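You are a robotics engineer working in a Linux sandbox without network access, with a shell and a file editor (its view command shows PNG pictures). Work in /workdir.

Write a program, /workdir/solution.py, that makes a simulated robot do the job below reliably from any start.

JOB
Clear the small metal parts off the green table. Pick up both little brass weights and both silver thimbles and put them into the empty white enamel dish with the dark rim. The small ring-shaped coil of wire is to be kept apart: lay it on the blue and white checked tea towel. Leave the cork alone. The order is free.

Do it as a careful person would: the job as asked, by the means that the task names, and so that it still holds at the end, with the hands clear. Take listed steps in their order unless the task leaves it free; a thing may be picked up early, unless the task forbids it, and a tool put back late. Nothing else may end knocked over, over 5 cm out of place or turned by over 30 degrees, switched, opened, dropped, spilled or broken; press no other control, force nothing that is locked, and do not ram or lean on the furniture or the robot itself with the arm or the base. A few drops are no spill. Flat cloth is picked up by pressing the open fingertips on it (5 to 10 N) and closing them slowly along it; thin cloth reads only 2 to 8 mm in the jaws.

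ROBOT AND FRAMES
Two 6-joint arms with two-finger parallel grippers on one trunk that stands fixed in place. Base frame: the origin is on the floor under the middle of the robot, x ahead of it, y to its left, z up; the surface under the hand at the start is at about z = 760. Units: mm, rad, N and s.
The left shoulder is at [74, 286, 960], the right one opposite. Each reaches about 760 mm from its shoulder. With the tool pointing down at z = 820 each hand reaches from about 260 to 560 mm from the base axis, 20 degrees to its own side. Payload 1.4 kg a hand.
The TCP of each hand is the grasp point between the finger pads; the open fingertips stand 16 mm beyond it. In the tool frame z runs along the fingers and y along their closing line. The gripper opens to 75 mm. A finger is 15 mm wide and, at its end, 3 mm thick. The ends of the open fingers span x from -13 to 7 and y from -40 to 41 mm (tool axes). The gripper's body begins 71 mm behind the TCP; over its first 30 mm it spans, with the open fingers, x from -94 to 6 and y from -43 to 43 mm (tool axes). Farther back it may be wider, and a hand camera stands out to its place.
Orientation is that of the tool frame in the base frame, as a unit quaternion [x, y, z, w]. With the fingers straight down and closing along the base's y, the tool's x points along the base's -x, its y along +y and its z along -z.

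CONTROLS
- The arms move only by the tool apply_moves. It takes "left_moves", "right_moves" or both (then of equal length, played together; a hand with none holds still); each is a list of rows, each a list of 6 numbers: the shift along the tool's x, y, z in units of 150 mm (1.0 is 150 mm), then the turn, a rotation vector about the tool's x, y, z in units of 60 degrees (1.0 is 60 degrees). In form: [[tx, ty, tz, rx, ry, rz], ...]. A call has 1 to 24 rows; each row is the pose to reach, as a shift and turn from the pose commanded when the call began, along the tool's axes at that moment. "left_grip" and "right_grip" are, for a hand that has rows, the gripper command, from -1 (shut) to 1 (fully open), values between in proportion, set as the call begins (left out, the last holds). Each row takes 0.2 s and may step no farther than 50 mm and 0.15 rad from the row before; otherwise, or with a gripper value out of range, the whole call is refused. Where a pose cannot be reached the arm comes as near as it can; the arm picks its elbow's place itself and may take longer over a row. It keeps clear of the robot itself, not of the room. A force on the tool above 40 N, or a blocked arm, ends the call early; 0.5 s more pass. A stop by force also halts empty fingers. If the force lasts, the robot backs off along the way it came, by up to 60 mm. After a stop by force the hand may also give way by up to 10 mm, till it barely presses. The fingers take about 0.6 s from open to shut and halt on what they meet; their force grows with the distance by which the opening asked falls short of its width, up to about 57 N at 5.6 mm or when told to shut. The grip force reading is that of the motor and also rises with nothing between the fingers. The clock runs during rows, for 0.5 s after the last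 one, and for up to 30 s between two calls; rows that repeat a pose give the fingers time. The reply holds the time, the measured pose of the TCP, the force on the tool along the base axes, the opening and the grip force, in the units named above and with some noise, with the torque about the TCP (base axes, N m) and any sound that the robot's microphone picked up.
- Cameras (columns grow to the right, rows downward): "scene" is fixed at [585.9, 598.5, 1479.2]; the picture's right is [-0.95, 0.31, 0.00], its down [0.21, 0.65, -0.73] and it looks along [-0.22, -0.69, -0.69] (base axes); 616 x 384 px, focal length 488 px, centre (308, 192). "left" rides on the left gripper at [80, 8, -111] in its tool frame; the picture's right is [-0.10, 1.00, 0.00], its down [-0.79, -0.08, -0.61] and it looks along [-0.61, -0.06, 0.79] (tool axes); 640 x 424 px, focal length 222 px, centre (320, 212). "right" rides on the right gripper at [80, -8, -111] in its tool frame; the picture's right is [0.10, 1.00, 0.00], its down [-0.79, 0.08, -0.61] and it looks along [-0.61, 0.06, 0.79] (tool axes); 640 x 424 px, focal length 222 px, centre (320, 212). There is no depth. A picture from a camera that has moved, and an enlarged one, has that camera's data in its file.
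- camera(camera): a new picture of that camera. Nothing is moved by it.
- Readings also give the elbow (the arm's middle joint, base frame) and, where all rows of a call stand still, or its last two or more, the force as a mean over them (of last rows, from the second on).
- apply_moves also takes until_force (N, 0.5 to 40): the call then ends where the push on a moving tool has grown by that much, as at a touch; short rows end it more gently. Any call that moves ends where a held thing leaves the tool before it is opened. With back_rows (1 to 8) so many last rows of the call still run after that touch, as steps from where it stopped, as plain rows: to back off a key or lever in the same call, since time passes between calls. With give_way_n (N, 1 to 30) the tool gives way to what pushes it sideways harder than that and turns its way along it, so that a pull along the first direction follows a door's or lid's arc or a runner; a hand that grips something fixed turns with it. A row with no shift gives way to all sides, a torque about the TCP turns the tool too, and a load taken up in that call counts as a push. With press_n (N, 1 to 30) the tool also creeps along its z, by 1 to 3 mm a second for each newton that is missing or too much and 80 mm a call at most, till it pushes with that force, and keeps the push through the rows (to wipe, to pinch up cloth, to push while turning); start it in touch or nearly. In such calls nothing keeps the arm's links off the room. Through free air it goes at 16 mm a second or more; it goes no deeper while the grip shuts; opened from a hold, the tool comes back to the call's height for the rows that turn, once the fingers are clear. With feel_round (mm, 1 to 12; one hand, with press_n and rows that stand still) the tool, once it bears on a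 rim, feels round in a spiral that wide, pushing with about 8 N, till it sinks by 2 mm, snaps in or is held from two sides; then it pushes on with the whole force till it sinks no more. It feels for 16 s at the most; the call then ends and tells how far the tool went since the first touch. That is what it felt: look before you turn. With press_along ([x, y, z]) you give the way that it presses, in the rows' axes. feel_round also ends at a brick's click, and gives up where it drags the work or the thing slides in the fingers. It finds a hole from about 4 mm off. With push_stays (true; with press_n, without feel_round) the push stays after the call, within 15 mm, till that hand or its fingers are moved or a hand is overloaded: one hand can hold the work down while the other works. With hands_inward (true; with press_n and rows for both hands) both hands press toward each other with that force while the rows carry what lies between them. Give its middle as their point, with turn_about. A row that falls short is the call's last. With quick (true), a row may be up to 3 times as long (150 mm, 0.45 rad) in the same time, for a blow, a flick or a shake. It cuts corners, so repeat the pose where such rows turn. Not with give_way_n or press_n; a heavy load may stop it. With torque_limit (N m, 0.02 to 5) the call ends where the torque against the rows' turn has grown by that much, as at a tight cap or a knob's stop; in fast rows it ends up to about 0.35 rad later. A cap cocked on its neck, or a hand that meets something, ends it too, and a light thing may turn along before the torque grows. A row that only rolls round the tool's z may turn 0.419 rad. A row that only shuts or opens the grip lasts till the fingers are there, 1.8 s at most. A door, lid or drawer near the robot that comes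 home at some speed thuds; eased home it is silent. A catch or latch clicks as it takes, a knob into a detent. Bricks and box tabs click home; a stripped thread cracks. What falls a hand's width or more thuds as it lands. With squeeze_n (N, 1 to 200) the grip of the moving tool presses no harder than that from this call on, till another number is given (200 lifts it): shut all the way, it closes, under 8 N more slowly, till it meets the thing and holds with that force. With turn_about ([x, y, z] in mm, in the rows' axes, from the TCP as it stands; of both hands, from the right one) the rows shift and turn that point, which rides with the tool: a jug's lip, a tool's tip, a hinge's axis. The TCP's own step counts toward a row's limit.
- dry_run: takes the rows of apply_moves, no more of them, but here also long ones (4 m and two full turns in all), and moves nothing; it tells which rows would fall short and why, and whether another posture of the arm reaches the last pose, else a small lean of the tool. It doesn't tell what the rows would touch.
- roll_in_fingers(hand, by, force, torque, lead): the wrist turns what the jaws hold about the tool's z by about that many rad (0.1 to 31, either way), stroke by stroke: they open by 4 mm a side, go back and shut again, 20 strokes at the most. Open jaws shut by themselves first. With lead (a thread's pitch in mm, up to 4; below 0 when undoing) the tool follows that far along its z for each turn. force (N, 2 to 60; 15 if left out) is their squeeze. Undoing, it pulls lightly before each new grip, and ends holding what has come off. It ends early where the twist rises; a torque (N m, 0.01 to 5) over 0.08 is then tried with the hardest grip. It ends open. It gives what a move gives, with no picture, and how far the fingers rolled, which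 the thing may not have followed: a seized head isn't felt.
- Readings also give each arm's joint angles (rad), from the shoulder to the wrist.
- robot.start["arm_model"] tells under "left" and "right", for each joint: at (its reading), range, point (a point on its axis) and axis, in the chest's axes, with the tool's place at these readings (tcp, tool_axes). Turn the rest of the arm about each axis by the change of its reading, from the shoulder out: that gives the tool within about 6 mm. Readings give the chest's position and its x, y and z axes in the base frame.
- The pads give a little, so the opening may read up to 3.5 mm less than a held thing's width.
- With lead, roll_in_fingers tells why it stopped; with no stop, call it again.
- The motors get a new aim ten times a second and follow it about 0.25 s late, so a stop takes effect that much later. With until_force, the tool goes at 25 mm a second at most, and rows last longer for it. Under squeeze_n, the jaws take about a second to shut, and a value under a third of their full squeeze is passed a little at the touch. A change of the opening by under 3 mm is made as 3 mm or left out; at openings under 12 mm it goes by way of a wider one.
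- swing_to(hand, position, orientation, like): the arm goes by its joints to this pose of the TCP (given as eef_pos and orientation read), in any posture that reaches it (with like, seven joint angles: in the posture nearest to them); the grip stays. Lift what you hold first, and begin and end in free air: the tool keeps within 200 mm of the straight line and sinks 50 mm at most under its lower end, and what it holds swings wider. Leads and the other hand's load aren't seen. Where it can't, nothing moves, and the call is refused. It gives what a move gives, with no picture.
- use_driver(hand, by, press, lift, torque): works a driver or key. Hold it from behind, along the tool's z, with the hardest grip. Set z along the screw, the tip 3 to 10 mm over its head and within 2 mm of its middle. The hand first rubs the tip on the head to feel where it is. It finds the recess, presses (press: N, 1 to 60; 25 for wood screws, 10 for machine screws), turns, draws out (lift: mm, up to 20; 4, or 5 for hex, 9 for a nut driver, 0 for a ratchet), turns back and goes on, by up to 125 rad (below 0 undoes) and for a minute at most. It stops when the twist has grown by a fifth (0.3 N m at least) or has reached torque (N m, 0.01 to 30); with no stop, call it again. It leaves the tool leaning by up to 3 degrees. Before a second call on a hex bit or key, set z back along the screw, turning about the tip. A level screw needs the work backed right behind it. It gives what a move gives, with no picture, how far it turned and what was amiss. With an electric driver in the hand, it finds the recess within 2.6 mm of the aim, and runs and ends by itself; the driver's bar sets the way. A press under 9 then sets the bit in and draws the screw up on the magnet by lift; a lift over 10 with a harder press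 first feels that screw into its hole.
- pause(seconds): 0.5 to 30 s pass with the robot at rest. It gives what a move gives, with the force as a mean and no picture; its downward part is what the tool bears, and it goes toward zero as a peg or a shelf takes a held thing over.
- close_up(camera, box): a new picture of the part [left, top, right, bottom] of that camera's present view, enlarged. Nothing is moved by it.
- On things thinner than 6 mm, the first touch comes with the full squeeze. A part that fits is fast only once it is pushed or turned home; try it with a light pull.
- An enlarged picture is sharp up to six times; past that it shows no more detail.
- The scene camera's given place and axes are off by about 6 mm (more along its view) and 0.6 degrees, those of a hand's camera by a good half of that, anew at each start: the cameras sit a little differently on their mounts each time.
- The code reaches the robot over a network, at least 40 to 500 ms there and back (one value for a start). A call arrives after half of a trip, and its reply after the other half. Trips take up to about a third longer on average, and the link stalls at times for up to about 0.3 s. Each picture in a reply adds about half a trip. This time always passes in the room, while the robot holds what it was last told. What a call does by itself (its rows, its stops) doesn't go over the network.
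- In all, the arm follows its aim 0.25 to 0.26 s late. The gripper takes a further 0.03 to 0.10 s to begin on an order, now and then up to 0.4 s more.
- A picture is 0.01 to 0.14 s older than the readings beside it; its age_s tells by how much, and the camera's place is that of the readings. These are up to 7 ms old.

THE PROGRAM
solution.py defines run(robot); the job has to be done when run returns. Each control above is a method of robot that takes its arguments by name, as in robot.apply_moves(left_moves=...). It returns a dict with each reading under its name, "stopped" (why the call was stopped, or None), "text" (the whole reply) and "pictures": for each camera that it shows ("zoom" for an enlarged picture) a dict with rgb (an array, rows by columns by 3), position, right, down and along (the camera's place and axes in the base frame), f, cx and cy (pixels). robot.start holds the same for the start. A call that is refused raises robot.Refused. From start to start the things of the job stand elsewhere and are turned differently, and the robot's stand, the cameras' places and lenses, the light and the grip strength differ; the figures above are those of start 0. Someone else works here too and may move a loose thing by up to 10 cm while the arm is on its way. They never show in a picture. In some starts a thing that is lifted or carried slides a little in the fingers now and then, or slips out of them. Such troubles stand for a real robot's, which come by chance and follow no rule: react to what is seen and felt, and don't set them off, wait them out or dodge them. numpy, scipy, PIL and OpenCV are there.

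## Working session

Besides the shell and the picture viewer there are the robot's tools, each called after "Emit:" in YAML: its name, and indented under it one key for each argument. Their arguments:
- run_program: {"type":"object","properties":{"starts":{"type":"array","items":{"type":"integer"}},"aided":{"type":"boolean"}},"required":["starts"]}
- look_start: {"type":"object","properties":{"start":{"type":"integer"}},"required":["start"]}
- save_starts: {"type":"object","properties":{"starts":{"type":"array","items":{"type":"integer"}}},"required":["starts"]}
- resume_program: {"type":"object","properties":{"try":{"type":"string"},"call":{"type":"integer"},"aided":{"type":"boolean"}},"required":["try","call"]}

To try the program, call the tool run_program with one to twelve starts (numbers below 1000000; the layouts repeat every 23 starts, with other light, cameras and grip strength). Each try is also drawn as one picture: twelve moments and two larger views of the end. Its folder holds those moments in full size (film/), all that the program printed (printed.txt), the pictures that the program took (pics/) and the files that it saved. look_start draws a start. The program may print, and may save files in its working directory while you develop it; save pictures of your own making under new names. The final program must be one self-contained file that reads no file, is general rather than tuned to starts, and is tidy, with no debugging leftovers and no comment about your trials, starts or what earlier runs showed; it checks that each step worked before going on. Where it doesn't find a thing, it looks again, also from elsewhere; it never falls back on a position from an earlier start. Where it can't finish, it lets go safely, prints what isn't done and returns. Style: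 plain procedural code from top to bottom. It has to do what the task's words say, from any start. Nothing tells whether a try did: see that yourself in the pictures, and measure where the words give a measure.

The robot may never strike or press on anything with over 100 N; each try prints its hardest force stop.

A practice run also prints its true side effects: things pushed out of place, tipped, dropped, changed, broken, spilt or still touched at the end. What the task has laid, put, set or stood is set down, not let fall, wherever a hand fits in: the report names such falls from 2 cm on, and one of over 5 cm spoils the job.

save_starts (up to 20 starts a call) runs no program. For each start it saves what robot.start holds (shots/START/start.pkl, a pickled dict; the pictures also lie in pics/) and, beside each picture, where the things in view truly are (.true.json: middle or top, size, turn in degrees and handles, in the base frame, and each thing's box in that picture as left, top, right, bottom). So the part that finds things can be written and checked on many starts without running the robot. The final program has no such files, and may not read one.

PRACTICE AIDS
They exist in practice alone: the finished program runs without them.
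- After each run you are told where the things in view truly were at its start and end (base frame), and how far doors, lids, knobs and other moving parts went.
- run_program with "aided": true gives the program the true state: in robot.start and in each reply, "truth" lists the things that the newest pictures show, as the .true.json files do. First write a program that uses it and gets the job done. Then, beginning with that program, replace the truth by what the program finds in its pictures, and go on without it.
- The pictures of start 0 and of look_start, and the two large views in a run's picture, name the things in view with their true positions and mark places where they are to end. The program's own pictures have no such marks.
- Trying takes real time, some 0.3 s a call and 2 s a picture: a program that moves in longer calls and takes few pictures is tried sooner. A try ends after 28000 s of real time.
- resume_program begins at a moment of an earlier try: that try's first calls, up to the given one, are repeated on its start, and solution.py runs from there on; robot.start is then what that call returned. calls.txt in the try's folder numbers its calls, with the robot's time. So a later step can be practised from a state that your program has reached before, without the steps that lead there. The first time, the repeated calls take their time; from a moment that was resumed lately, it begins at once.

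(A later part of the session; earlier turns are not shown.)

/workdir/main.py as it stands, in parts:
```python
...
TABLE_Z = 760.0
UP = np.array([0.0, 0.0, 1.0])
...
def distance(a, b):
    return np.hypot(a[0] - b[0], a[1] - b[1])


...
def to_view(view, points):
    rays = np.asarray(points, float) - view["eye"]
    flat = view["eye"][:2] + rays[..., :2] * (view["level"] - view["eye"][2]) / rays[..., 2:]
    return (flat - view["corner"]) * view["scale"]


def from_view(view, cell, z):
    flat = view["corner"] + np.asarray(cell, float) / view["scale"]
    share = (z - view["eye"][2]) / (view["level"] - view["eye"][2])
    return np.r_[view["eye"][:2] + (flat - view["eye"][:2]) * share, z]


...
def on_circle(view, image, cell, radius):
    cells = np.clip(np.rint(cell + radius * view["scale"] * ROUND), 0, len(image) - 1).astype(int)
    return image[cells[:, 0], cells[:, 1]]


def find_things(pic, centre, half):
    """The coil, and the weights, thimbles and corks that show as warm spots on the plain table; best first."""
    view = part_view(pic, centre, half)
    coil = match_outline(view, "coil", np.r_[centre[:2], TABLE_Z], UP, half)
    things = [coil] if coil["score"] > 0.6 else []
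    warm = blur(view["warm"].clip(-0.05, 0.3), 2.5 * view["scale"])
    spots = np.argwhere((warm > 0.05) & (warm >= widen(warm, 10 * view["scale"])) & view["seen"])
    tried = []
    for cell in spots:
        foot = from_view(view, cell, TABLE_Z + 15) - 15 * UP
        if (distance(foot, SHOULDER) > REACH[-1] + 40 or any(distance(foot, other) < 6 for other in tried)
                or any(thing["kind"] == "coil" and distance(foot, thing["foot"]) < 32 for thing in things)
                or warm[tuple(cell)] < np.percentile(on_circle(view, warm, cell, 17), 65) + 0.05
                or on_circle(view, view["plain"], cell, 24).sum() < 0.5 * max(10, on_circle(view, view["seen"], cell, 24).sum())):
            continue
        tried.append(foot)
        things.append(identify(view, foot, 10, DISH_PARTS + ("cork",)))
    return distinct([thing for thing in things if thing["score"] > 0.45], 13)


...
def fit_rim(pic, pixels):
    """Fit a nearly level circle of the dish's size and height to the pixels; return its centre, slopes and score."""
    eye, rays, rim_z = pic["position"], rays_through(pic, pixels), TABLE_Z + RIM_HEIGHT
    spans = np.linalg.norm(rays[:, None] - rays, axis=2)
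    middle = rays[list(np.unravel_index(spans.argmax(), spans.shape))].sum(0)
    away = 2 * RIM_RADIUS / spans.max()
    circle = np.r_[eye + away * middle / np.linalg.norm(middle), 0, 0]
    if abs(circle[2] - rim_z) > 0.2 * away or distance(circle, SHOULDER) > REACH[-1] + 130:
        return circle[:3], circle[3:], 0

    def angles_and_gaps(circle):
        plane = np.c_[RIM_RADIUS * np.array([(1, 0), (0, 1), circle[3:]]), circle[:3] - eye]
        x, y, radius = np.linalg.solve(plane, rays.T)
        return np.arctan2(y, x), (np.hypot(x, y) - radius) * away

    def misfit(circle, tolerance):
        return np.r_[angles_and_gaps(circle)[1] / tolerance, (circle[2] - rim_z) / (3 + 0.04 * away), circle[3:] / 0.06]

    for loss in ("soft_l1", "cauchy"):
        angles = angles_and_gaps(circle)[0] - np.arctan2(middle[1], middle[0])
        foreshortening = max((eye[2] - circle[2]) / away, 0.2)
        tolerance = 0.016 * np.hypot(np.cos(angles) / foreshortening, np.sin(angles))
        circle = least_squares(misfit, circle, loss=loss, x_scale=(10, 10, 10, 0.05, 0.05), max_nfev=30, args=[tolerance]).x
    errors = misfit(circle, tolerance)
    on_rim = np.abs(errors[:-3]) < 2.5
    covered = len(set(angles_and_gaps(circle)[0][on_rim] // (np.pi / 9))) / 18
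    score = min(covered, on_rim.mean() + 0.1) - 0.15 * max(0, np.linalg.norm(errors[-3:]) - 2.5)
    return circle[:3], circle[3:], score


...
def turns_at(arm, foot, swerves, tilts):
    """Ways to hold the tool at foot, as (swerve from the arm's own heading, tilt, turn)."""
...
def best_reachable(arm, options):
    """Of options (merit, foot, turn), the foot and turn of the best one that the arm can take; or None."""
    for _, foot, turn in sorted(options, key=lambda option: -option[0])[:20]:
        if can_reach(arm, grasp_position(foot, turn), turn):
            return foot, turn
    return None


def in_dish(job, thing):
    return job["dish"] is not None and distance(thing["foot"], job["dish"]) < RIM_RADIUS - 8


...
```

```bash
cd /workdir && sed -n 660,960p main.py
```

```text
            room = clearance(grasp_position(foot, turn), turn, opening_now(arm) + 12, rings)
            options.append((min(free, room, 6) - 0.6 * rank - 0.06 * abs(swerve), foot, turn))
    return best_reachable(arm, options)


# ---------------------------------------------------------------- the steps of the job

def same_sort(a, b):
    return a["kind"] == b["kind"] or (a["kind"] in DISH_PARTS and b["kind"] in DISH_PARTS)


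def strays_in_dish(job, pic, kind):
    """The parts of this kind's metal that lie in the dish where none was set down."""
    def same_metal(parts):
        return [part for part in parts if (part["kind"] == "thimble") == (kind == "thimble")]

    return [part for part in same_metal(find_in_dish(pic, job["dish"]))
            if all(distance(part["foot"], placed["foot"]) > 14 for placed in same_metal(placed_parts(job)))]


def find_again(arm, job, thing, zoom, half):
    """Look for a thing from close by; returns it as now seen, or None, and the other things around."""
    pic = look_at(arm, thing["foot"], zoom)
    seen = [other for other in find_things(pic, thing["foot"], half) if other["kind"] == "coil" or not in_dish(job, other)]
    if thing.get("slipped") and thing["kind"] in DISH_PARTS and distance(thing["foot"], job["dish"]) < half:
        seen += strays_in_dish(job, pic, thing["kind"])
    likely = [other for other in seen
              if same_sort(thing, other) and other["score"] > 0.47 + distance(thing["foot"], other["foot"]) / 700]
    found = min(likely, key=lambda other: distance(thing["foot"], other["foot"]) - 100 * other["score"], default=None)
    return found and {**thing, **found}, [other for other in seen if other is not found and other["score"] > 0.55]


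def update_dish(arm, job):
    """Look for the dish near its last place; returns how far it has shifted, or None if it doesn't show."""
    _, dish = sight_dish(arm)
    if dish is None or distance(dish["foot"], job["dish"]) > 180:
        return None
    shifted, job["dish"] = dish["foot"] - job["dish"], dish["foot"]
    return shifted


def straddle(arm, job, thing, turn):
    """Stand the open fingers on the table on both sides of the thing; returns whether it is well between them."""
    goal = grasp_position(thing["foot"], turn)
    for tries_left in (3, 2, 1, 0):
        height = touch_down(arm, goal)
        on_table = height < 11
        pic = look_at(arm, thing["foot"], 3 if thing["kind"] == "coil" else 4)
        if on_table:
            pic["position"] = pic["position"] - height * UP
            pic["hand"] = (pic["hand"][0] - height * UP, *pic["hand"][1:])
        view = dish_view(pic, job["dish"]) if in_dish(job, thing) else part_view(pic, thing["foot"], 50)
        thing = match_outline(view, thing["kind"], thing["foot"], thing["axis"], 18)
        if thing["score"] < 0.33:
            return on_table  # the dish's wall can hide a part; the grip then has to tell
        miss = (grasp_position(thing["foot"], turn) - hand_position(arm))[:2]
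        closing = turn.apply((0, 1, 0))[:2]
        along, across = abs(miss @ (closing[1], -closing[0])), abs(miss @ closing)
        if on_table and along < (4 if tries_left > 1 else 6) and across < (5 if tries_left > 1 else 7):
            return True
        rise_to(arm, goal[2] + max(height, 0) + 28)
        goal += 0.65 * (grasp_position(thing["foot"], turn) - goal)
    return False


def pick_up(arm, job, thing, others):
    """Close in on a thing by sight and lift it; returns where it stood, or None if the hand stays empty."""
    for _ in range(3):
        turn = plan_pick(arm, job, thing, others)
        if turn is None:
            return None
        move_to(arm, raised(grasp_position(thing["foot"], turn), turn, TABLE_Z + 117), turn)
        if job["dish"] is not None and distance(thing["foot"], job["dish"]) < 220:
            update_dish(arm, job)
        found, others = find_again(arm, job, thing, 2, 130)
        if found is None:
            return None
        thing, turn = found, plan_pick(arm, job, found, others)
        if turn is None or not move_to(arm, grasp_position(thing["foot"], turn) + 52 * UP, turn, step=25):
            continue
        set_opening(arm, open_width(job, thing))
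        found, _ = find_again(arm, job, thing, 3, 55)
        if found is None or distance(found["foot"], thing["foot"]) > 25:
            continue
        thing = found
        if straddle(arm, job, thing, turn):
            narrowest, widest = (44, 60) if thing["kind"] == "coil" else (8, 29)
            if narrowest < set_opening(arm, 0) < widest:
                rise_to(arm, grasp_position(thing["foot"], turn)[2] + LOW_CARRY)
                if still_holding(arm):
                    return thing
            set_opening(arm, open_width(job, thing))
        rise_to(arm, TABLE_Z + 100)
    return None


def carry_over(arm, job, foot, turn):
    """Carry the held thing to just over foot, low unless the dish is on the way; returns whether it got there."""
    way = np.linspace(hand_position(arm), foot, 20)
    by_dish = job["dish"] is not None and distance(way.T, job["dish"]).min() < RIM_RADIUS + 50
    above = grasp_position(foot, turn) + (HIGH_CARRY if by_dish else LOW_CARRY) * UP
    rise_to(arm, above[2])
    arrived = still_holding(arm) and move_to(arm, above, turn, step=25)
    return still_holding(arm) and arrived


def let_go(arm):
    shift_hand(arm, 3 * UP)
    set_opening(arm, opening_now(arm) + 13)
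    rise_to(arm, TABLE_Z + 110)


def put_in_dish(arm, job, part, others):
    """Set the held part down on the dish's floor and see that it is there; returns whether it was set down."""
    for tries_left in range(6, -1, -1):
        plan = plan_dish_place(arm, job, others)
        if plan is None or not still_holding(arm):
            break
        foot, turn = plan
        if not carry_over(arm, job, foot, turn):
            continue
        shifted = update_dish(arm, job)
        if shifted is None:
            rise_to(arm, TABLE_Z + 190)
            update_dish(arm, job)
        if shifted is None or np.linalg.norm(shifted) > 15:
            continue
        foot = foot + shifted
        height = touch_down(arm, grasp_position(foot, turn))
        if not still_holding(arm):
            break
        job["placed"].append(dict(part, axis=UP, offset=foot - job["dish"]))
        if height < (10 if tries_left > 2 else 20):
            let_go(arm)
            update_dish(arm, job)
            foot = placed_parts(job)[-1]["foot"]
            seen = identify(dish_view(look_at(arm, foot, 3), job["dish"]), foot, 14, DISH_PARTS)
            if seen["score"] > 0.35:
                job["placed"][-1]["offset"] = seen["foot"] - job["dish"]
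                job["parts done"] += 1
            return True
    return False


def lay_on_towel(arm, job):
    """Lay the held coil on a free stretch of the towel and see that it is there; returns whether it was laid."""
    held_tilt = np.degrees(np.arccos(-hand_turn(arm).apply(UP)[2]))
    turn = tool_turn(bearing(job["towel"]), max(tilt_to_reach(arm, job["towel"]), held_tilt))
    job["coil done"] = False
    for _ in range(3):
        if not still_holding(arm) or not carry_over(arm, job, job["towel"], turn):
            continue
        spot, room = check_towel(look(arm), job["towel"])
        if room and touch_down(arm, grasp_position(spot, turn)) < 15 and still_holding(arm):
            let_go(arm)
            seen = match_outline(part_view(look_at(arm, spot, 2), spot, 70), "coil", spot, UP, 30)
            job["coil done"] = seen["score"] > 0.4 and distance(seen["foot"], spot) < room - 30
            return True
    return False


def put_back(arm, job, thing):
    """Set a thing that could not be delivered down where it was taken."""
    plan = best_reachable(arm, [(tilt, thing["foot"], turn) for _, tilt, turn in turns_at(arm, thing["foot"], (0,), (0, 12))])
    if plan is not None:
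        carry_over(arm, job, *plan)
    touch_down(arm, np.r_[hand_position(arm)[:2], TABLE_Z + FINGER[0][0]])
    let_go(arm)


def deliver(arm, job, thing, others):
    """Pick a thing up and set it down where it belongs. What slips out on the way is picked up anew."""
    for _ in range(3):
        sought, thing = thing, pick_up(arm, job, thing, others)
        if thing is None:
            job["misses"].append(sought["foot"])
            return
        others[:] = [other for other in others if distance(other["foot"], thing["foot"]) > 20]
        if lay_on_towel(arm, job) if thing["kind"] == "coil" else put_in_dish(arm, job, thing, others):
            return
        if still_holding(arm):
            put_back(arm, job, thing)
            return
        thing = dict(thing, foot=np.r_[hand_position(arm)[:2], TABLE_Z], slipped=True)
        rise_to(arm, TABLE_Z + 100)


def survey(arm, job, lookouts):
    """Look over the table from these poses; notes the dish and the towel, and returns the things seen."""
    things, dishes, spots = [], [], []
    set_opening(arm, FULL_OPENING)
    for position, yaw, tilt in lookouts:
        move_to(arm, np.array(position, float), tool_turn(yaw, tilt))
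        calibrate_camera(arm)
        whole, dish = sight_dish(arm)
        dishes += [dish] if dish else []
        spots.append(find_towel(whole, hand_position(arm) + (130, 130, 0)))
        for pixel in ((180, 106), (460, 106)):
            tile = look(arm, np.array(pixel), 2)
            ray = rays_through(whole, pixel)[0]
            seen = find_things(tile, tile["position"] + ray * (TABLE_Z - tile["position"][2]) / ray[2], 240)
            things += [thing for thing in seen if not (dish and distance(thing["foot"], dish["foot"]) < RIM_RADIUS)]
    if dishes:
        job["dish"] = max(dishes, key=lambda dish: dish["score"])["foot"]
    spot, room = max(spots, key=lambda found: found[1])
    if room and not job["coil done"]:
        job["towel"] = spot
    return distinct([thing for thing in things if not in_dish(job, thing)], 25)


def count_in_dish(arm, job):
    """Look into the dish from above and note what lies in it."""
    for tilt in range(0, REACH_TILT[-1], 3):
        turn = tool_turn(bearing(job["dish"]), tilt)
        lookout = job["dish"] - turn.apply((25, 0, 170))
        if tilt >= tilt_to_reach(arm, lookout):
            break
    move_to(arm, lookout, turn)
    if update_dish(arm, job) is not None:
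        parts = find_in_dish(look_at(arm, job["dish"], 3), job["dish"])
        if len(parts) >= job["parts done"]:
            job["parts done"] = len(parts)
            job["placed"] = [dict(part, offset=part["foot"] - job["dish"]) for part in parts]


def beyond_doubt(thing):
    return thing["score"] > (0.76 if "weight" in thing["kind"] else 0.68)


def worth_a_try(job, thing):
    """A poor match counts only near where something went missing, and a doubtful one is tried just twice."""
    gaps = np.array([distance(thing["foot"], place) for place in job["misses"]])
    return beyond_doubt(thing) or ((thing["score"] > 0.6 or (gaps < 160).any()) and (gaps < 40).sum() < 2)


def left_to_do(job, things):
    """The things to fetch: the farthest parts first, as they lie under the hand at the dish, and the coil last."""
    things = [thing for thing in things if worth_a_try(job, thing)]
    parts = [thing for thing in things if thing["kind"] in DISH_PARTS and job["dish"] is not None]
    parts = [part for rank, part in enumerate(parts) if beyond_doubt(part) or rank < PARTS_WANTED - job["parts done"]]
    coils = [thing for thing in things if thing["kind"] == "coil" and job["towel"] is not None]
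    if job["coil done"]:
        coils = [coil for coil in coils if beyond_doubt(coil) and distance(coil["foot"], job["towel"]) > 100]
    return sorted(parts, key=lambda part: -distance(part["foot"], SHOULDER)) + coils[:1]


def unfinished(job):
    missing = PARTS_WANTED - job["parts done"]
    return ([f"{missing} of the weights and thimbles not seen in the dish"] * (missing > 0)
            + ["the coil not seen on the towel"] * (not job["coil done"]))


def clear_table(arm, job):
    for _ in range(ROUNDS):
        things = survey(arm, job, LOOKOUTS)
        if job["dish"] is not None and job["placed"]:
            count_in_dish(arm, job)
        waiting = left_to_do(job, things)
        if unfinished(job) and not waiting:
            waiting = left_to_do(job, survey(arm, job, MORE_LOOKOUTS))
        if not waiting:
            return
        while waiting:
            deliver(arm, job, waiting.pop(0), waiting)
            rise_to(arm, TABLE_Z + 100)


def run(robot):
    arm = {"robot": robot, "now": robot.start, "lens": robot.start["pictures"]["right"],
           "camera shift": np.zeros(3), "lean": np.zeros(3), "held width": 0}
    job = {"dish": None, "towel": None, "placed": [], "parts done": 0, "coil done": False, "misses": []}
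    park_left_arm(robot)
    try:
        clear_table(arm, job)
    except robot.Refused as refusal:
        print("The robot refused a move:", refusal)
        if still_holding(arm):
            touch_down(arm, np.r_[hand_position(arm)[:2], TABLE_Z + FINGER[0][0]])
            let_go(arm)
    rise_to(arm, TABLE_Z + 170)
    for gap in unfinished(job):
        print("Not done:", gap)
```

```bash
cd /workdir && cp main.py main_v3.py && python - <<'EOF'
s = open('main.py').read()
def rep(a, b):
    global s
    assert s.count(a) == 1, (s.count(a), a)
    s = s.replace(a, b)
rep('''(view["level"] - view["eye"][2]) / rays[..., 2:]
''', '''(view["level"] - view["eye"][2]) / np.minimum(rays[..., 2:], -8)
''')
rep('''        foot = from_view(view, cell, TABLE_Z + 15) - 15 * UP
        if (distance''', '''        foot = from_view(view, cell, TABLE_Z + 15) - 15 * UP
        plain_around, seen_around = (on_circle(view, view[cue], cell, 24).sum() for cue in ("plain", "seen"))
        if (distance''')
rep('''                or on_circle(view, view["plain"], cell, 24).sum() < 0.5 * max(10, on_circle(view, view["seen"], cell, 24).sum())):''',
    '''                or plain_around < 0.5 * max(10, seen_around)):''')
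rep('''        circle = least_squares(misfit, circle, loss=loss, x_scale=(10, 10, 10, 0.05, 0.05), max_nfev=30, args=[tolerance]).x
''', '''        circle = least_squares(misfit, circle, args=[tolerance], loss=loss, max_nfev=30,
                               x_scale=(10, 10, 10, 0.05, 0.05)).x
''')
rep('''    seen = [other for other in find_things(pic, thing["foot"], half) if other["kind"] == "coil" or not in_dish(job, other)]
''', '''    seen = [other for other in find_things(pic, thing["foot"], half)
            if other["kind"] == "coil" or not in_dish(job, other)]
''')
rep('''    plan = best_reachable(arm, [(tilt, thing["foot"], turn) for _, tilt, turn in turns_at(arm, thing["foot"], (0,), (0, 12))])
''', '''    foot = thing["foot"]
    plan = best_reachable(arm, [(tilt, foot, turn) for _, tilt, turn in turns_at(arm, foot, (0,), (0, 12))])
''')
rep('''            job["coil done"] = seen["score"] > 0.4 and distance(seen["foot"], spot) < room - 30
''', '''            job["towel"] = spot
            job["coil done"] = seen["score"] > 0.4 and distance(seen["foot"], spot) < room - 30
''')
rep('''distance(coil["foot"], job["towel"]) > 100]''', '''distance(coil["foot"], job["towel"]) > 70]''')
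open('main.py','w').write(s)
EOF
awk 'length > 120 {print FILENAME": "FNR": "length}' main.py; python -m pyflakes main.py 2>&1 | head; python - <<'EOF'
import ast, re, collections
src = open('/workdir/main.py').read()
t = ast.parse(src)
names = [n.name for n in t.body if isinstance(n, ast.FunctionDef)]
for n in t.body:
    if isinstance(n, ast.Assign):
        for x in ast.walk(n.targets[0]):
            if isinstance(x, ast.Name): names.append(x.id)
for n in names:
    c = len(re.findall(r'\b'+n+r'\b', src))
    if c < 2: print('unused', n)
for f in t.body:
    if isinstance(f, ast.FunctionDef):
        st = {x.id for x in ast.walk(f) if isinstance(x, ast.Name) and isinstance(x.ctx, ast.Store)} | {a.arg for a in f.args.args}
        ld = {x.id for x in ast.walk(f) if isinstance(x, ast.Name) and isinstance(x.ctx, ast.Load)}
        if st - ld - {'_'}: print(f.name, st - ld - {'_'})
EOF
cat devtail.py; cat summ.py
```

```text
python3.13: No module named pyflakes
unused run


# ======== development recorder ========
import pickle as _pk, traceback as _tb, time as _tm
_run=run
def _f(x):
    if isinstance(x,Rotation):
        z=x.apply(UP); y=x.apply((0,1,0)); return f"Y{np.degrees(np.arctan2(-y[0],y[1])):.0f}T{np.degrees(np.arccos(np.clip(-z[2],-1,1))):.0f}"
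    if isinstance(x,dict):
        if 'kind' in x: return f"<{x['kind']} {_f(x['foot'][:2])} {x['score']:.2f}{'' if x['axis'][2]==1 else ' ax'+str(x['axis'].round(1))}>"
        return ''
    if isinstance(x,np.ndarray): return '('+','.join(f'{v:.0f}' for v in x.ravel()[:4])+')'
    if isinstance(x,(list,tuple)): return '['+' '.join(_f(v) for v in x)+']'
    if isinstance(x,(float,np.floating)): return f'{x:.2f}'
    return str(x)
def run(robot):
    out=open('notes.txt','w'); log=[]; S={'n':0,'stack':[],'now':robot.start,'rep':None}
    def say(*a): print(' '*len(S['stack'])+f"#{S['n']}",*a,file=out,flush=True)
    class P:
        Refused=robot.Refused; start=robot.start
        def __getattr__(s,name):
            def call(**k):
                r=getattr(robot,name)(**k); S['n']+=1; S['rep']=r
                if 'right_eef_pos' in r and name in('apply_moves','pause','swing_to'):
                    S['mf']=max(S.get('mf',(0,)),(round(float(np.linalg.norm(r['right_ft_force']))),S['n'],round(r['right_joint angles'][3],2)))
                    if S['stack'] and 'touch_down' in S['stack']: S.setdefault('td',[]).append(np.array(r['right_eef_pos']))
                    S['now']=r
                if r.get('stopped') or (name!='dry_run' and 'out of reach' in r['text']): say('STOP',name,r['stopped'],[l[:160] for l in r['text'].split('\n') if 'reach' in l or 'stop' in l or 'sound' in l])
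                if name=='dry_run' and 'fall short' in r['text']: say('dry',r['text'][:100].replace('\n',' '))
                return r
            return call
    def wrap(name,quiet=False):
        fn=globals()[name]
        def w(*a,**k):
            if name in('pick_up','put_in_dish','lay_on_towel','survey','count_in_dish','put_back'): say('>>',name,' '.join(_f(x) for x in a if not isinstance(x,list)))
            S['stack'].append(name); S['td']=[]
            try: r=fn(*a,**k)
            finally: S['stack'].pop()
            if name=='look':
                p=dict(r); p['rgb']=cv2.imencode('.png',p['rgb'])[1]; p['hand']=(p['hand'][0],p['hand'][1].as_quat(),*p['hand'][2:]); p.update(n=S['n'],stack=list(S['stack']),truth=S['rep'].get('truth')); log.append(p)
            elif name=='match_outline':
                if S['stack'][-1] in('straddle','lay_on_towel'): say(name,_f(r),'hand',_f(np.array(S['now']['right_eef_pos'])))
            elif name=='identify':
                if S['stack'][-1]=='put_in_dish': say(name,_f(r))
            elif name=='touch_down': say(name,_f(a[1]),'->',_f(r),'off',(np.array(S['now']['right_eef_pos'])-a[1])[:2].round(1),' '.join('%.0f,%.0f,%.0f'%tuple(v-a[1]) for v in S['td'][-5:]))
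            elif name=='move_to':
                if not r: say('move_to FAILED',_f(a[1]),_f(a[2]),_f(np.array(S['now']['right_eef_pos'])))
            elif name=='set_opening':
                if a[1]==0: say('grip',r)
            elif name=='sight_dish':
                if S.get('lean') is not a[0]['lean'] or S['stack'][-1]=='survey': say('dish',r[1] and (r[1]['foot'].round(),round(r[1]['score'],2)),'lean',a[0]['lean'].round(1)); S['lean']=a[0]['lean']
            elif not quiet: say(name,'->',_f(r))
            return r
        globals()[name]=w
    for n in 'sight_dish look match_outline identify touch_down move_to set_opening camera_shift find_again update_dish find_towel check_towel find_in_dish plan_pick plan_dish_place straddle pick_up survey left_to_do'.split(): wrap(n)
    for n in 'put_in_dish lay_on_towel count_in_dish put_back find_things'.split(): wrap(n,True)
    try: _run(P())
    except Exception: say(_tb.format_exc()); print(_tb.format_exc()[-600:])
    say('END clock',S['now']['clock'],'cpu',round(_tm.process_time()),'max force',S['mf'])
    _pk.dump(log,open('looks.pkl','wb'))
import sys,re,glob
for pat in sys.argv[1:]:
  for d in sorted(glob.glob(pat)):
    try: L=open(d+'/notes.txt').read().split('\n')
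    except: continue
    td=[re.search(r'-> (\S+)',l).group(1) for l in L if 'touch_down' in l]
    lean=[re.search(r'lean (\[.*\])',l).group(1) for l in L if ' lean ' in l and 'dish' in l]
    ids=[re.search(r'(\d\.\d\d)',l.split('identify')[1]).group(1) for l in L if 'identify' in l]
    mo=[re.search(r'\) (-?\d\.\d\d)',l).group(1) for l in L if 'match_outline' in l]
    cs=[l.split('->')[1].strip() for l in L if 'camera_shift' in l]
    print(d.split('/')[-1],'picks',sum('>> pick_up' in l for l in L),'surveys',sum('>> survey' in l for l in L),'lean',lean[-1] if lean else None,'cam',cs[-1] if cs else None)
    print('   td',' '.join(f'{float(x):.0f}' for x in td),'| id',' '.join(ids),'| mo',' '.join(mo),'| grip',' '.join(l.split()[-1] for l in L if ' grip ' in l))
    for l in L:
        if re.search(r'STOP|FAILED|-> None|-> False|put_back|find_in_dish|END|Traceback|Error|find_again -> \[None',l) and 'camera_shift' not in l: print('   ',l.strip()[:200])
```

```bash
cd /workdir && cp main.py solution.py && python -c "import ast;ast.parse(open('solution.py').read())" && md5sum solution.py
```

```text
e78e2b6c07f0b5a5e40020d44d87426b  solution.py
```

Emit:
run_program:
  starts: [100,101,102,103,104,105,106,107,108,109,110,111]

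```text
start 100: the program ran to its end; ended at 271 s after 236 calls; force stops 0; side effects: none; picture: runs/025_start100/film.png
truly, at the start (base frame, mm): coil of wire middle [454.0, -140.0, 765.0], turned 17.0 degrees; tea towel middle [499.0, 159.0, 761.0], its own corners [[375.0, 395.0, 761.0], [326.0, -25.0, 761.0], [617.0, -68.0, 767.0], [668.0, 349.0, 761.0]], 100% lying open; thimble middle [400.0, -199.0, 770.0], turned -96.0 degrees; nut dish middle [609.0, -235.0, 781.0], turned 167.0 degrees; thimble middle [420.0, -316.0, 770.0], turned 134.0 degrees; fifty gram weight middle [294.0, -214.0, 773.0], turned -146.0 degrees; twenty gram weight middle [313.0, -147.0, 770.0], turned 159.0 degrees; coffee cup middle [575.0, -508.0, 790.0], turned -120.0 degrees; saucer middle [580.0, -500.0, 769.0], turned -103.0 degrees
truly, at the end (base frame, mm): coil of wire middle [419.0, 53.0, 765.0], turned 37.0 degrees; tea towel middle [498.0, 160.0, 761.0], its own corners [[375.0, 395.0, 761.0], [322.0, -20.0, 761.0], [613.0, -69.0, 761.0], [668.0, 349.0, 761.0]], 100% lying open; thimble middle [623.0, -214.0, 774.0], turned -104.0 degrees; nut dish middle [606.0, -233.0, 781.0], turned 165.0 degrees; thimble middle [624.0, -248.0, 774.0], turned 138.0 degrees; fifty gram weight middle [589.0, -216.0, 777.0], turned -159.0 degrees; twenty gram weight middle [592.0, -254.0, 774.0], turned 129.0 degrees; coffee pot middle [728.0, -400.0, 810.0], turned -10.0 degrees; cork middle [780.0, -150.0, 777.0], turned -90.0 degrees; coffee pot middle [858.0, -270.0, 816.0], turned 10.0 degrees; coffee cup middle [575.0, -508.0, 790.0], turned -120.0 degrees; saucer middle [580.0, -500.0, 769.0], turned -103.0 degrees; coffee cup middle [575.0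, -648.0, 790.0], turned -120.0 degrees; saucer middle [580.0, -640.0, 769.0], turned -98.0 degrees

start 101: the program ran to its end; ended at 363 s after 273 calls; force stops 0; side effects: none; picture: runs/025_start101/film.png
truly, at the start (base frame, mm): coil of wire middle [460.0, -138.0, 765.0], turned 13.0 degrees; tea towel middle [499.0, 209.0, 761.0], its own corners [[375.0, 445.0, 761.0], [326.0, 25.0, 761.0], [617.0, -18.0, 767.0], [668.0, 399.0, 761.0]], 100% lying open; thimble middle [291.0, -221.0, 770.0], turned -26.0 degrees; nut dish middle [604.0, -113.0, 781.0], turned 81.0 degrees; thimble middle [613.0, -223.0, 770.0], turned -11.0 degrees; fifty gram weight middle [349.0, -208.0, 773.0], turned -24.0 degrees; twenty gram weight middle [296.0, -254.0, 770.0], turned -74.0 degrees; coffee cup middle [575.0, -459.0, 790.0], turned -120.0 degrees; saucer middle [580.0, -450.0, 769.0], turned -103.0 degrees; coffee pot middle [728.0, -350.0, 810.0], turned -10.0 degrees
truly, at the end (base frame, mm): coil of wire middle [425.0, 111.0, 765.0], turned 42.0 degrees; tea towel middle [498.0, 210.0, 761.0], its own corners [[375.0, 445.0, 761.0], [322.0, 31.0, 761.0], [613.0, -19.0, 761.0], [668.0, 399.0, 761.0]], 100% lying open; thimble middle [587.0, -94.0, 774.0], turned -29.0 degrees; nut dish middle [603.0, -111.0, 781.0], turned 77.0 degrees; thimble middle [632.0, -123.0, 774.0], turned -66.0 degrees; fifty gram weight middle [624.0, -84.0, 777.0], turned -19.0 degrees; twenty gram weight middle [596.0, -133.0, 774.0], turned -72.0 degrees; cork middle [780.0, -100.0, 777.0], turned -90.0 degrees; coffee pot middle [728.0, -350.0, 810.0], turned -10.0 degrees; coffee pot middle [858.0, -220.0, 816.0], turned 10.0 degrees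; coffee cup middle [575.0, -459.0, 790.0], turned -120.0 degrees; saucer middle [580.0, -450.0, 769.0], turned -103.0 degrees

start 102: the program ran to its end; ended at 292 s after 247 calls; force stops 0; side effects: none; picture: runs/025_start102/film.png
truly, at the start (base frame, mm): coil of wire middle [418.0, -124.0, 765.0], turned 33.0 degrees; tea towel middle [499.0, 159.0, 761.0], its own corners [[375.0, 395.0, 761.0], [326.0, -25.0, 761.0], [617.0, -68.0, 767.0], [668.0, 349.0, 761.0]], 100% lying open; thimble middle [344.0, -310.0, 770.0], turned 14.0 degrees; nut dish middle [603.0, -202.0, 781.0], turned -100.0 degrees; thimble middle [366.0, -226.0, 770.0], turned -115.0 degrees; fifty gram weight middle [439.0, -198.0, 773.0], turned 174.0 degrees; twenty gram weight middle [354.0, -270.0, 770.0], turned 59.0 degrees; coffee cup middle [575.0, -508.0, 790.0], turned -120.0 degrees; saucer middle [580.0, -500.0, 769.0], turned -103.0 degrees
truly, at the end (base frame, mm): coil of wire middle [424.0, 52.0, 765.0], turned 50.0 degrees; tea towel middle [499.0, 160.0, 761.0], its own corners [[375.0, 395.0, 761.0], [323.0, -21.0, 761.0], [614.0, -69.0, 761.0], [668.0, 349.0, 761.0]], 100% lying open; thimble middle [589.0, -182.0, 774.0], turned 27.0 degrees; nut dish middle [603.0, -200.0, 781.0], turned -102.0 degrees; thimble middle [618.0, -179.0, 774.0], turned -147.0 degrees; fifty gram weight middle [625.0, -218.0, 777.0], turned 137.0 degrees; twenty gram weight middle [594.0, -221.0, 774.0], turned 16.0 degrees; coffee pot middle [728.0, -400.0, 810.0], turned -10.0 degrees; cork middle [780.0, -150.0, 777.0], turned -90.0 degrees; coffee pot middle [858.0, -270.0, 816.0], turned 10.0 degrees; coffee cup middle [575.0, -508.0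, 790.0], turned -120.0 degrees; saucer middle [580.0, -500.0, 769.0], turned -103.0 degrees

start 103: the program ran to its end; ended at 284 s after 248 calls; force stops 0; side effects: none; picture: runs/025_start103/film.png
truly, at the start (base frame, mm): coil of wire middle [375.0, -132.0, 765.0], turned -176.0 degrees; tea towel middle [449.0, 209.0, 761.0], its own corners [[325.0, 445.0, 761.0], [276.0, 25.0, 761.0], [567.0, -18.0, 767.0], [618.0, 399.0, 761.0]], 100% lying open; thimble middle [240.0, -108.0, 770.0], turned 15.0 degrees; nut dish middle [602.0, -205.0, 781.0], turned -177.0 degrees; thimble middle [420.0, -288.0, 770.0], turned -66.0 degrees; fifty gram weight middle [310.0, -186.0, 773.0], turned -138.0 degrees; twenty gram weight middle [339.0, -35.0, 770.0], turned 66.0 degrees; coffee cup middle [525.0, -459.0, 790.0], turned -120.0 degrees; saucer middle [530.0, -450.0, 769.0], turned -103.0 degrees; coffee pot middle [678.0, -350.0, 810.0], turned -10.0 degrees
truly, at the end (base frame, mm): coil of wire middle [370.0, 104.0, 765.0], turned -152.0 degrees; tea towel middle [448.0, 210.0, 761.0], its own corners [[325.0, 445.0, 761.0], [272.0, 30.0, 761.0], [562.0, -19.0, 761.0], [618.0, 399.0, 761.0]], 100% lying open; thimble middle [586.0, -188.0, 774.0], turned -18.0 degrees; nut dish middle [602.0, -205.0, 781.0], turned -176.0 degrees; thimble middle [619.0, -182.0, 774.0], turned -58.0 degrees; fifty gram weight middle [596.0, -225.0, 777.0], turned -155.0 degrees; twenty gram weight middle [624.0, -221.0, 774.0], turned 34.0 degrees; coffee pot middle [678.0, -350.0, 810.0], turned -10.0 degrees; coffee pot middle [808.0, -220.0, 816.0], turned 10.0 degrees; cork middle [730.0, -100.0, 777.0], turned -90.0 degrees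; coffee cup middle [525.0, -459.0, 790.0], turned -120.0 degrees; saucer middle [530.0, -450.0, 769.0], turned -103.0 degrees; coffee cup middle [525.0, -599.0, 790.0], turned -120.0 degrees; saucer middle [530.0, -590.0, 769.0], turned -98.0 degrees

start 104: the program ran to its end; ended at 291 s after 238 calls; force stops 0; side effects: none; picture: runs/025_start104/film.png
truly, at the start (base frame, mm): coil of wire middle [376.0, -52.0, 765.0], turned 68.0 degrees; tea towel middle [449.0, 259.0, 761.0], its own corners [[325.0, 495.0, 761.0], [276.0, 75.0, 761.0], [567.0, 32.0, 767.0], [618.0, 449.0, 761.0]], 100% lying open; thimble middle [277.0, -38.0, 770.0], turned 83.0 degrees; nut dish middle [570.0, -50.0, 781.0], turned -90.0 degrees; thimble middle [385.0, -249.0, 770.0], turned 112.0 degrees; fifty gram weight middle [235.0, -137.0, 773.0], turned -7.0 degrees; twenty gram weight middle [307.0, -142.0, 770.0], turned 169.0 degrees; coffee cup middle [525.0, -409.0, 790.0], turned -120.0 degrees; saucer middle [530.0, -400.0, 769.0], turned -103.0 degrees; coffee pot middle [678.0, -300.0, 810.0], turned -10.0 degrees
truly, at the end (base frame, mm): coil of wire middle [365.0, 157.0, 765.0], turned 82.0 degrees; tea towel middle [450.0, 258.0, 761.0], its own corners [[325.0, 493.0, 761.0], [278.0, 74.0, 761.0], [567.0, 30.0, 761.0], [618.0, 449.0, 761.0]], 100% lying open; thimble middle [595.0, -64.0, 774.0], turned 54.0 degrees; nut dish middle [573.0, -55.0, 781.0], turned -89.0 degrees; thimble middle [582.0, -27.0, 774.0], turned 132.0 degrees; fifty gram weight middle [556.0, -41.0, 777.0], turned -41.0 degrees; twenty gram weight middle [575.0, -75.0, 774.0], turned 159.0 degrees; cork middle [730.0, -50.0, 777.0], turned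 -90.0 degrees; coffee pot middle [678.0, -300.0, 810.0], turned -10.0 degrees; coffee pot middle [808.0, -170.0, 816.0], turned 10.0 degrees; coffee cup middle [525.0, -409.0, 790.0], turned -120.0 degrees; saucer middle [530.0, -400.0, 769.0], turned -103.0 degrees

start 105: the program ran to its end; ended at 318 s after 273 calls; force stops 0; side effects: none; picture: runs/025_start105/film.png
truly, at the start (base frame, mm): coil of wire middle [411.0, -212.0, 765.0], turned 40.0 degrees; tea towel middle [449.0, 159.0, 761.0], its own corners [[325.0, 395.0, 761.0], [276.0, -25.0, 761.0], [567.0, -68.0, 767.0], [618.0, 349.0, 761.0]], 100% lying open; thimble middle [273.0, -161.0, 770.0], turned 150.0 degrees; nut dish middle [590.0, -182.0, 781.0], turned -68.0 degrees; thimble middle [309.0, -292.0, 770.0], turned -167.0 degrees; fifty gram weight middle [334.0, -173.0, 773.0], turned 158.0 degrees; twenty gram weight middle [363.0, -314.0, 770.0], turned -103.0 degrees; coffee cup middle [525.0, -508.0, 790.0], turned -120.0 degrees; saucer middle [530.0, -500.0, 769.0], turned -103.0 degrees; coffee pot middle [678.0, -400.0, 810.0], turned -10.0 degrees; wire fridge shelf middle [680.0, 221.0, 772.0], turned -89.0 degrees; wire fridge shelf middle [694.0, 215.0, 782.0], turned -88.0 degrees
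truly, at the end (base frame, mm): coil of wire middle [364.0, 53.0, 765.0], turned 77.0 degrees; tea towel middle [448.0, 160.0, 761.0], its own corners [[325.0, 395.0, 761.0], [272.0, -21.0, 761.0], [563.0, -69.0, 761.0], [618.0, 349.0, 761.0]], 100% lying open; thimble middle [579.0, -205.0, 774.0], turned 122.0 degrees; nut dish middle [587.0, -182.0, 781.0], turned -70.0 degrees; thimble middle [598.0, -159.0, 774.0], turned -159.0 degrees; fifty gram weight middle [608.0, -198.0, 777.0], turned 143.0 degrees; twenty gram weight middle [568.0, -165.0, 774.0], turned -80.0 degrees; cork middle [730.0, -150.0, 777.0], turned -90.0 degrees; coffee pot middle [678.0, -400.0, 810.0], turned -10.0 degrees; coffee pot middle [808.0, -270.0, 816.0], turned 10.0 degrees; coffee cup middle [525.0, -508.0, 790.0], turned -120.0 degrees; saucer middle [530.0, -500.0, 769.0], turned -103.0 degrees

start 106: the program ran to its end; ended at 320 s after 268 calls; force stops 0; side effects: none; picture: runs/025_start106/film.png
truly, at the start (base frame, mm): coil of wire middle [457.0, -152.0, 765.0], turned 77.0 degrees; tea towel middle [499.0, 159.0, 761.0], its own corners [[375.0, 395.0, 761.0], [326.0, -25.0, 761.0], [617.0, -68.0, 767.0], [668.0, 349.0, 761.0]], 100% lying open; thimble middle [328.0, -261.0, 770.0], turned 51.0 degrees; nut dish middle [603.0, -164.0, 781.0], turned -100.0 degrees; thimble middle [402.0, -346.0, 770.0], turned -142.0 degrees; fifty gram weight middle [355.0, -143.0, 773.0], turned 105.0 degrees; twenty gram weight middle [466.0, -225.0, 770.0], turned 74.0 degrees; coffee cup middle [575.0, -508.0, 790.0], turned -120.0 degrees; saucer middle [580.0, -500.0, 769.0], turned -103.0 degrees
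truly, at the end (base frame, mm): coil of wire middle [434.0, 51.0, 765.0], turned 100.0 degrees; tea towel middle [498.0, 160.0, 761.0], its own corners [[375.0, 395.0, 761.0], [322.0, -19.0, 761.0], [612.0, -68.0, 761.0], [668.0, 349.0, 761.0]], 100% lying open; thimble middle [585.0, -144.0, 774.0], turned 56.0 degrees; nut dish middle [602.0, -160.0, 781.0], turned -102.0 degrees; thimble middle [612.0, -139.0, 774.0], turned -121.0 degrees; fifty gram weight middle [591.0, -182.0, 777.0], turned 85.0 degrees; twenty gram weight middle [616.0, -171.0, 771.0], turned 101.0 degrees; cork middle [780.0, -150.0, 777.0], turned -90.0 degrees; coffee pot middle [728.0, -400.0, 810.0], turned -10.0 degrees; coffee pot middle [858.0, -270.0, 816.0], turned 10.0 degrees; coffee cup middle [575.0, -508.0, 790.0], turned -120.0 degrees; saucer middle [580.0, -500.0, 769.0], turned -103.0 degrees

start 107: the program ran to its end; ended at 324 s after 236 calls; force stops 0; side effects: none; picture: runs/025_start107/film.png
truly, at the start (base frame, mm): coil of wire middle [470.0, -60.0, 765.0], turned 68.0 degrees; tea towel middle [499.0, 209.0, 761.0], its own corners [[375.0, 445.0, 761.0], [326.0, 25.0, 761.0], [617.0, -18.0, 767.0], [668.0, 399.0, 761.0]], 100% lying open; thimble middle [387.0, -39.0, 770.0], turned -51.0 degrees; nut dish middle [607.0, -183.0, 781.0], turned 96.0 degrees; thimble middle [369.0, -270.0, 770.0], turned 4.0 degrees; fifty gram weight middle [334.0, -98.0, 773.0], turned -171.0 degrees; twenty gram weight middle [324.0, -285.0, 770.0], turned 103.0 degrees
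truly, at the end (base frame, mm): coil of wire middle [425.0, 106.0, 765.0], turned 86.0 degrees; tea towel middle [498.0, 210.0, 761.0], its own corners [[375.0, 445.0, 761.0], [322.0, 31.0, 761.0], [612.0, -19.0, 761.0], [668.0, 399.0, 761.0]], 100% lying open; thimble middle [628.0, -198.0, 774.0], turned -87.0 degrees; nut dish middle [607.0, -182.0, 781.0], turned 95.0 degrees; thimble middle [597.0, -204.0, 774.0], turned 10.0 degrees; fifty gram weight middle [619.0, -159.0, 777.0], turned 167.0 degrees; twenty gram weight middle [587.0, -165.0, 774.0], turned 115.0 degrees; coffee pot middle [728.0, -350.0, 810.0], turned -10.0 degrees; cork middle [780.0, -100.0, 777.0], turned -90.0 degrees; coffee cup middle [575.0, -459.0, 790.0], turned -120.0 degrees; coffee pot middle [858.0, -220.0, 816.0], turned 10.0 degrees; saucer middle [580.0, -450.0, 769.0], turned -103.0 degrees; coffee cup middle [575.0, -599.0, 790.0], turned -120.0 degrees; saucer middle [580.0, -590.0, 769.0], turned -98.0 degrees

start 108: the program ran to its end; ended at 438 s after 278 calls; force stops 0; side effects: none; picture: runs/025_start108/film.png
truly, at the start (base frame, mm): coil of wire middle [373.0, -83.0, 765.0], turned -129.0 degrees; tea towel middle [449.0, 209.0, 761.0], its own corners [[325.0, 445.0, 761.0], [276.0, 25.0, 761.0], [567.0, -18.0, 767.0], [618.0, 399.0, 761.0]], 100% lying open; thimble middle [262.0, -139.0, 770.0], turned 176.0 degrees; nut dish middle [580.0, -163.0, 781.0], turned 54.0 degrees; thimble middle [447.0, -138.0, 770.0], turned -42.0 degrees; fifty gram weight middle [252.0, -193.0, 773.0], turned -27.0 degrees; twenty gram weight middle [248.0, -99.0, 770.0], turned 168.0 degrees; coffee cup middle [525.0, -459.0, 790.0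], turned -120.0 degrees; saucer middle [530.0, -450.0, 769.0], turned -103.0 degrees; coffee pot middle [678.0, -350.0, 810.0], turned -10.0 degrees
truly, at the end (base frame, mm): coil of wire middle [410.0, 89.0, 765.0], turned -117.0 degrees; tea towel middle [448.0, 210.0, 761.0], its own corners [[325.0, 445.0, 761.0], [273.0, 30.0, 761.0], [562.0, -19.0, 761.0], [618.0, 399.0, 761.0]], 100% lying open; thimble middle [586.0, -138.0, 774.0], turned 148.0 degrees; nut dish middle [576.0, -160.0, 781.0], turned 50.0 degrees; thimble middle [592.0, -175.0, 774.0], turned -27.0 degrees; fifty gram weight middle [565.0, -183.0, 777.0], turned -83.0 degrees; twenty gram weight middle [553.0, -147.0, 774.0], turned 143.0 degrees; coffee pot middle [678.0, -350.0, 810.0], turned -10.0 degrees; cork middle [730.0, -100.0, 777.0], turned -90.0 degrees; coffee pot middle [808.0, -220.0, 816.0], turned 10.0 degrees; coffee cup middle [525.0, -459.0, 790.0], turned -120.0 degrees; saucer middle [530.0, -450.0, 769.0], turned -103.0 degrees; coffee cup middle [525.0, -599.0, 790.0], turned -120.0 degrees; saucer middle [530.0, -590.0, 769.0], turned -98.0 degrees

start 109: the program ran to its end; ended at 293 s after 235 calls; force stops 0; side effects: none; picture: runs/025_start109/film.png
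truly, at the start (base frame, mm): coil of wire middle [486.0, -149.0, 765.0], turned 89.0 degrees; tea towel middle [499.0, 209.0, 761.0], its own corners [[375.0, 445.0, 761.0], [326.0, 25.0, 761.0], [617.0, -18.0, 767.0], [668.0, 399.0, 761.0]], 100% lying open; thimble middle [325.0, -229.0, 770.0], turned 167.0 degrees; nut dish middle [602.0, -203.0, 781.0], turned 179.0 degrees; thimble middle [593.0, -88.0, 770.0], turned 143.0 degrees; fifty gram weight middle [323.0, -149.0, 773.0], turned 90.0 degrees; twenty gram weight middle [389.0, -182.0, 770.0], turned -146.0 degrees
truly, at the end (base frame, mm): coil of wire middle [421.0, 116.0, 765.0], turned 151.0 degrees; tea towel middle [499.0, 209.0, 761.0], its own corners [[375.0, 445.0, 761.0], [325.0, 29.0, 761.0], [617.0, -20.0, 761.0], [668.0, 399.0, 761.0]], 100% lying open; thimble middle [586.0, -189.0, 774.0], turned 163.0 degrees; nut dish middle [600.0, -205.0, 781.0], turned 179.0 degrees; thimble middle [621.0, -221.0, 774.0], turned 143.0 degrees; fifty gram weight middle [586.0, -227.0, 777.0], turned 69.0 degrees; twenty gram weight middle [616.0, -182.0, 774.0], turned -151.0 degrees; coffee pot middle [728.0, -350.0, 810.0], turned -10.0 degrees; coffee cup middle [575.0, -459.0, 790.0], turned -120.0 degrees; saucer middle [580.0, -450.0, 769.0], turned -103.0 degrees; coffee pot middle [858.0, -220.0, 816.0], turned 10.0 degrees; cork middle [780.0, -100.0, 777.0], turned -90.0 degrees; coffee cup middle [575.0, -599.0, 790.0], turned -120.0 degrees; saucer middle [580.0, -590.0, 769.0], turned -98.0 degrees

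start 110: the program ran to its end; ended at 305 s after 233 calls; force stops 0; side effects: none; picture: runs/025_start110/film.png
truly, at the start (base frame, mm): coil of wire middle [438.0, -69.0, 765.0], turned 128.0 degrees; tea towel middle [499.0, 209.0, 761.0], its own corners [[375.0, 445.0, 761.0], [326.0, 25.0, 761.0], [617.0, -18.0, 767.0], [668.0, 399.0, 761.0]], 100% lying open; thimble middle [329.0, -57.0, 770.0], turned -103.0 degrees; nut dish middle [595.0, -134.0, 781.0], turned -174.0 degrees; thimble middle [417.0, -215.0, 770.0], turned -166.0 degrees; fifty gram weight middle [297.0, 5.0, 773.0], turned 150.0 degrees; twenty gram weight middle [376.0, -222.0, 770.0], turned -57.0 degrees
truly, at the end (base frame, mm): coil of wire middle [421.0, 103.0, 765.0], turned 143.0 degrees; tea towel middle [498.0, 210.0, 761.0], its own corners [[375.0, 445.0, 761.0], [322.0, 30.0, 761.0], [612.0, -19.0, 761.0], [668.0, 399.0, 761.0]], 100% lying open; thimble middle [585.0, -157.0, 774.0], turned -129.0 degrees; nut dish middle [593.0, -134.0, 781.0], turned -173.0 degrees; thimble middle [603.0, -112.0, 774.0], turned -166.0 degrees; fifty gram weight middle [613.0, -149.0, 777.0], turned 113.0 degrees; twenty gram weight middle [572.0, -120.0, 774.0], turned -50.0 degrees; coffee pot middle [728.0, -350.0, 810.0], turned -10.0 degrees; cork middle [780.0, -100.0, 777.0], turned -90.0 degrees; coffee pot middle [858.0, -220.0, 816.0], turned 10.0 degrees; coffee cup middle [575.0, -459.0, 790.0], turned -120.0 degrees; saucer middle [580.0, -450.0, 769.0], turned -103.0 degrees

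start 111: the program ran to its end; ended at 352 s after 257 calls; force stops 0; side effects: none; picture: runs/025_start111/film.png
truly, at the start (base frame, mm): coil of wire middle [433.0, -93.0, 765.0], turned 26.0 degrees; tea towel middle [499.0, 209.0, 761.0], its own corners [[375.0, 445.0, 761.0], [326.0, 25.0, 761.0], [617.0, -18.0, 767.0], [668.0, 399.0, 761.0]], 100% lying open; thimble middle [357.0, -170.0, 770.0], turned 80.0 degrees; nut dish middle [628.0, -180.0, 781.0], turned -18.0 degrees; thimble middle [483.0, -209.0, 770.0], turned 33.0 degrees; fifty gram weight middle [295.0, -94.0, 773.0], turned 152.0 degrees; twenty gram weight middle [268.0, -170.0, 770.0], turned -172.0 degrees
truly, at the end (base frame, mm): coil of wire middle [424.0, 106.0, 765.0], turned 44.0 degrees; tea towel middle [499.0, 209.0, 761.0], its own corners [[375.0, 445.0, 761.0], [325.0, 28.0, 761.0], [616.0, -20.0, 761.0], [668.0, 399.0, 761.0]], 100% lying open; thimble middle [651.0, -161.0, 774.0], turned 73.0 degrees; nut dish middle [628.0, -182.0, 781.0], turned -19.0 degrees; thimble middle [657.0, -197.0, 774.0], turned 30.0 degrees; fifty gram weight middle [643.0, -180.0, 777.0], turned 121.0 degrees; twenty gram weight middle [625.0, -202.0, 774.0], turned 162.0 degrees; coffee pot middle [728.0, -350.0, 810.0], turned -10.0 degrees; cork middle [780.0, -100.0, 777.0], turned -90.0 degrees; coffee pot middle [858.0, -220.0, 816.0], turned 10.0 degrees; coffee cup middle [575.0, -459.0, 790.0], turned -120.0 degrees; saucer middle [580.0, -450.0, 769.0], turned -103.0 degrees; coffee cup middle [575.0, -599.0, 790.0], turned -120.0 degrees; saucer middle [580.0, -590.0, 769.0], turned -98.0 degrees
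```

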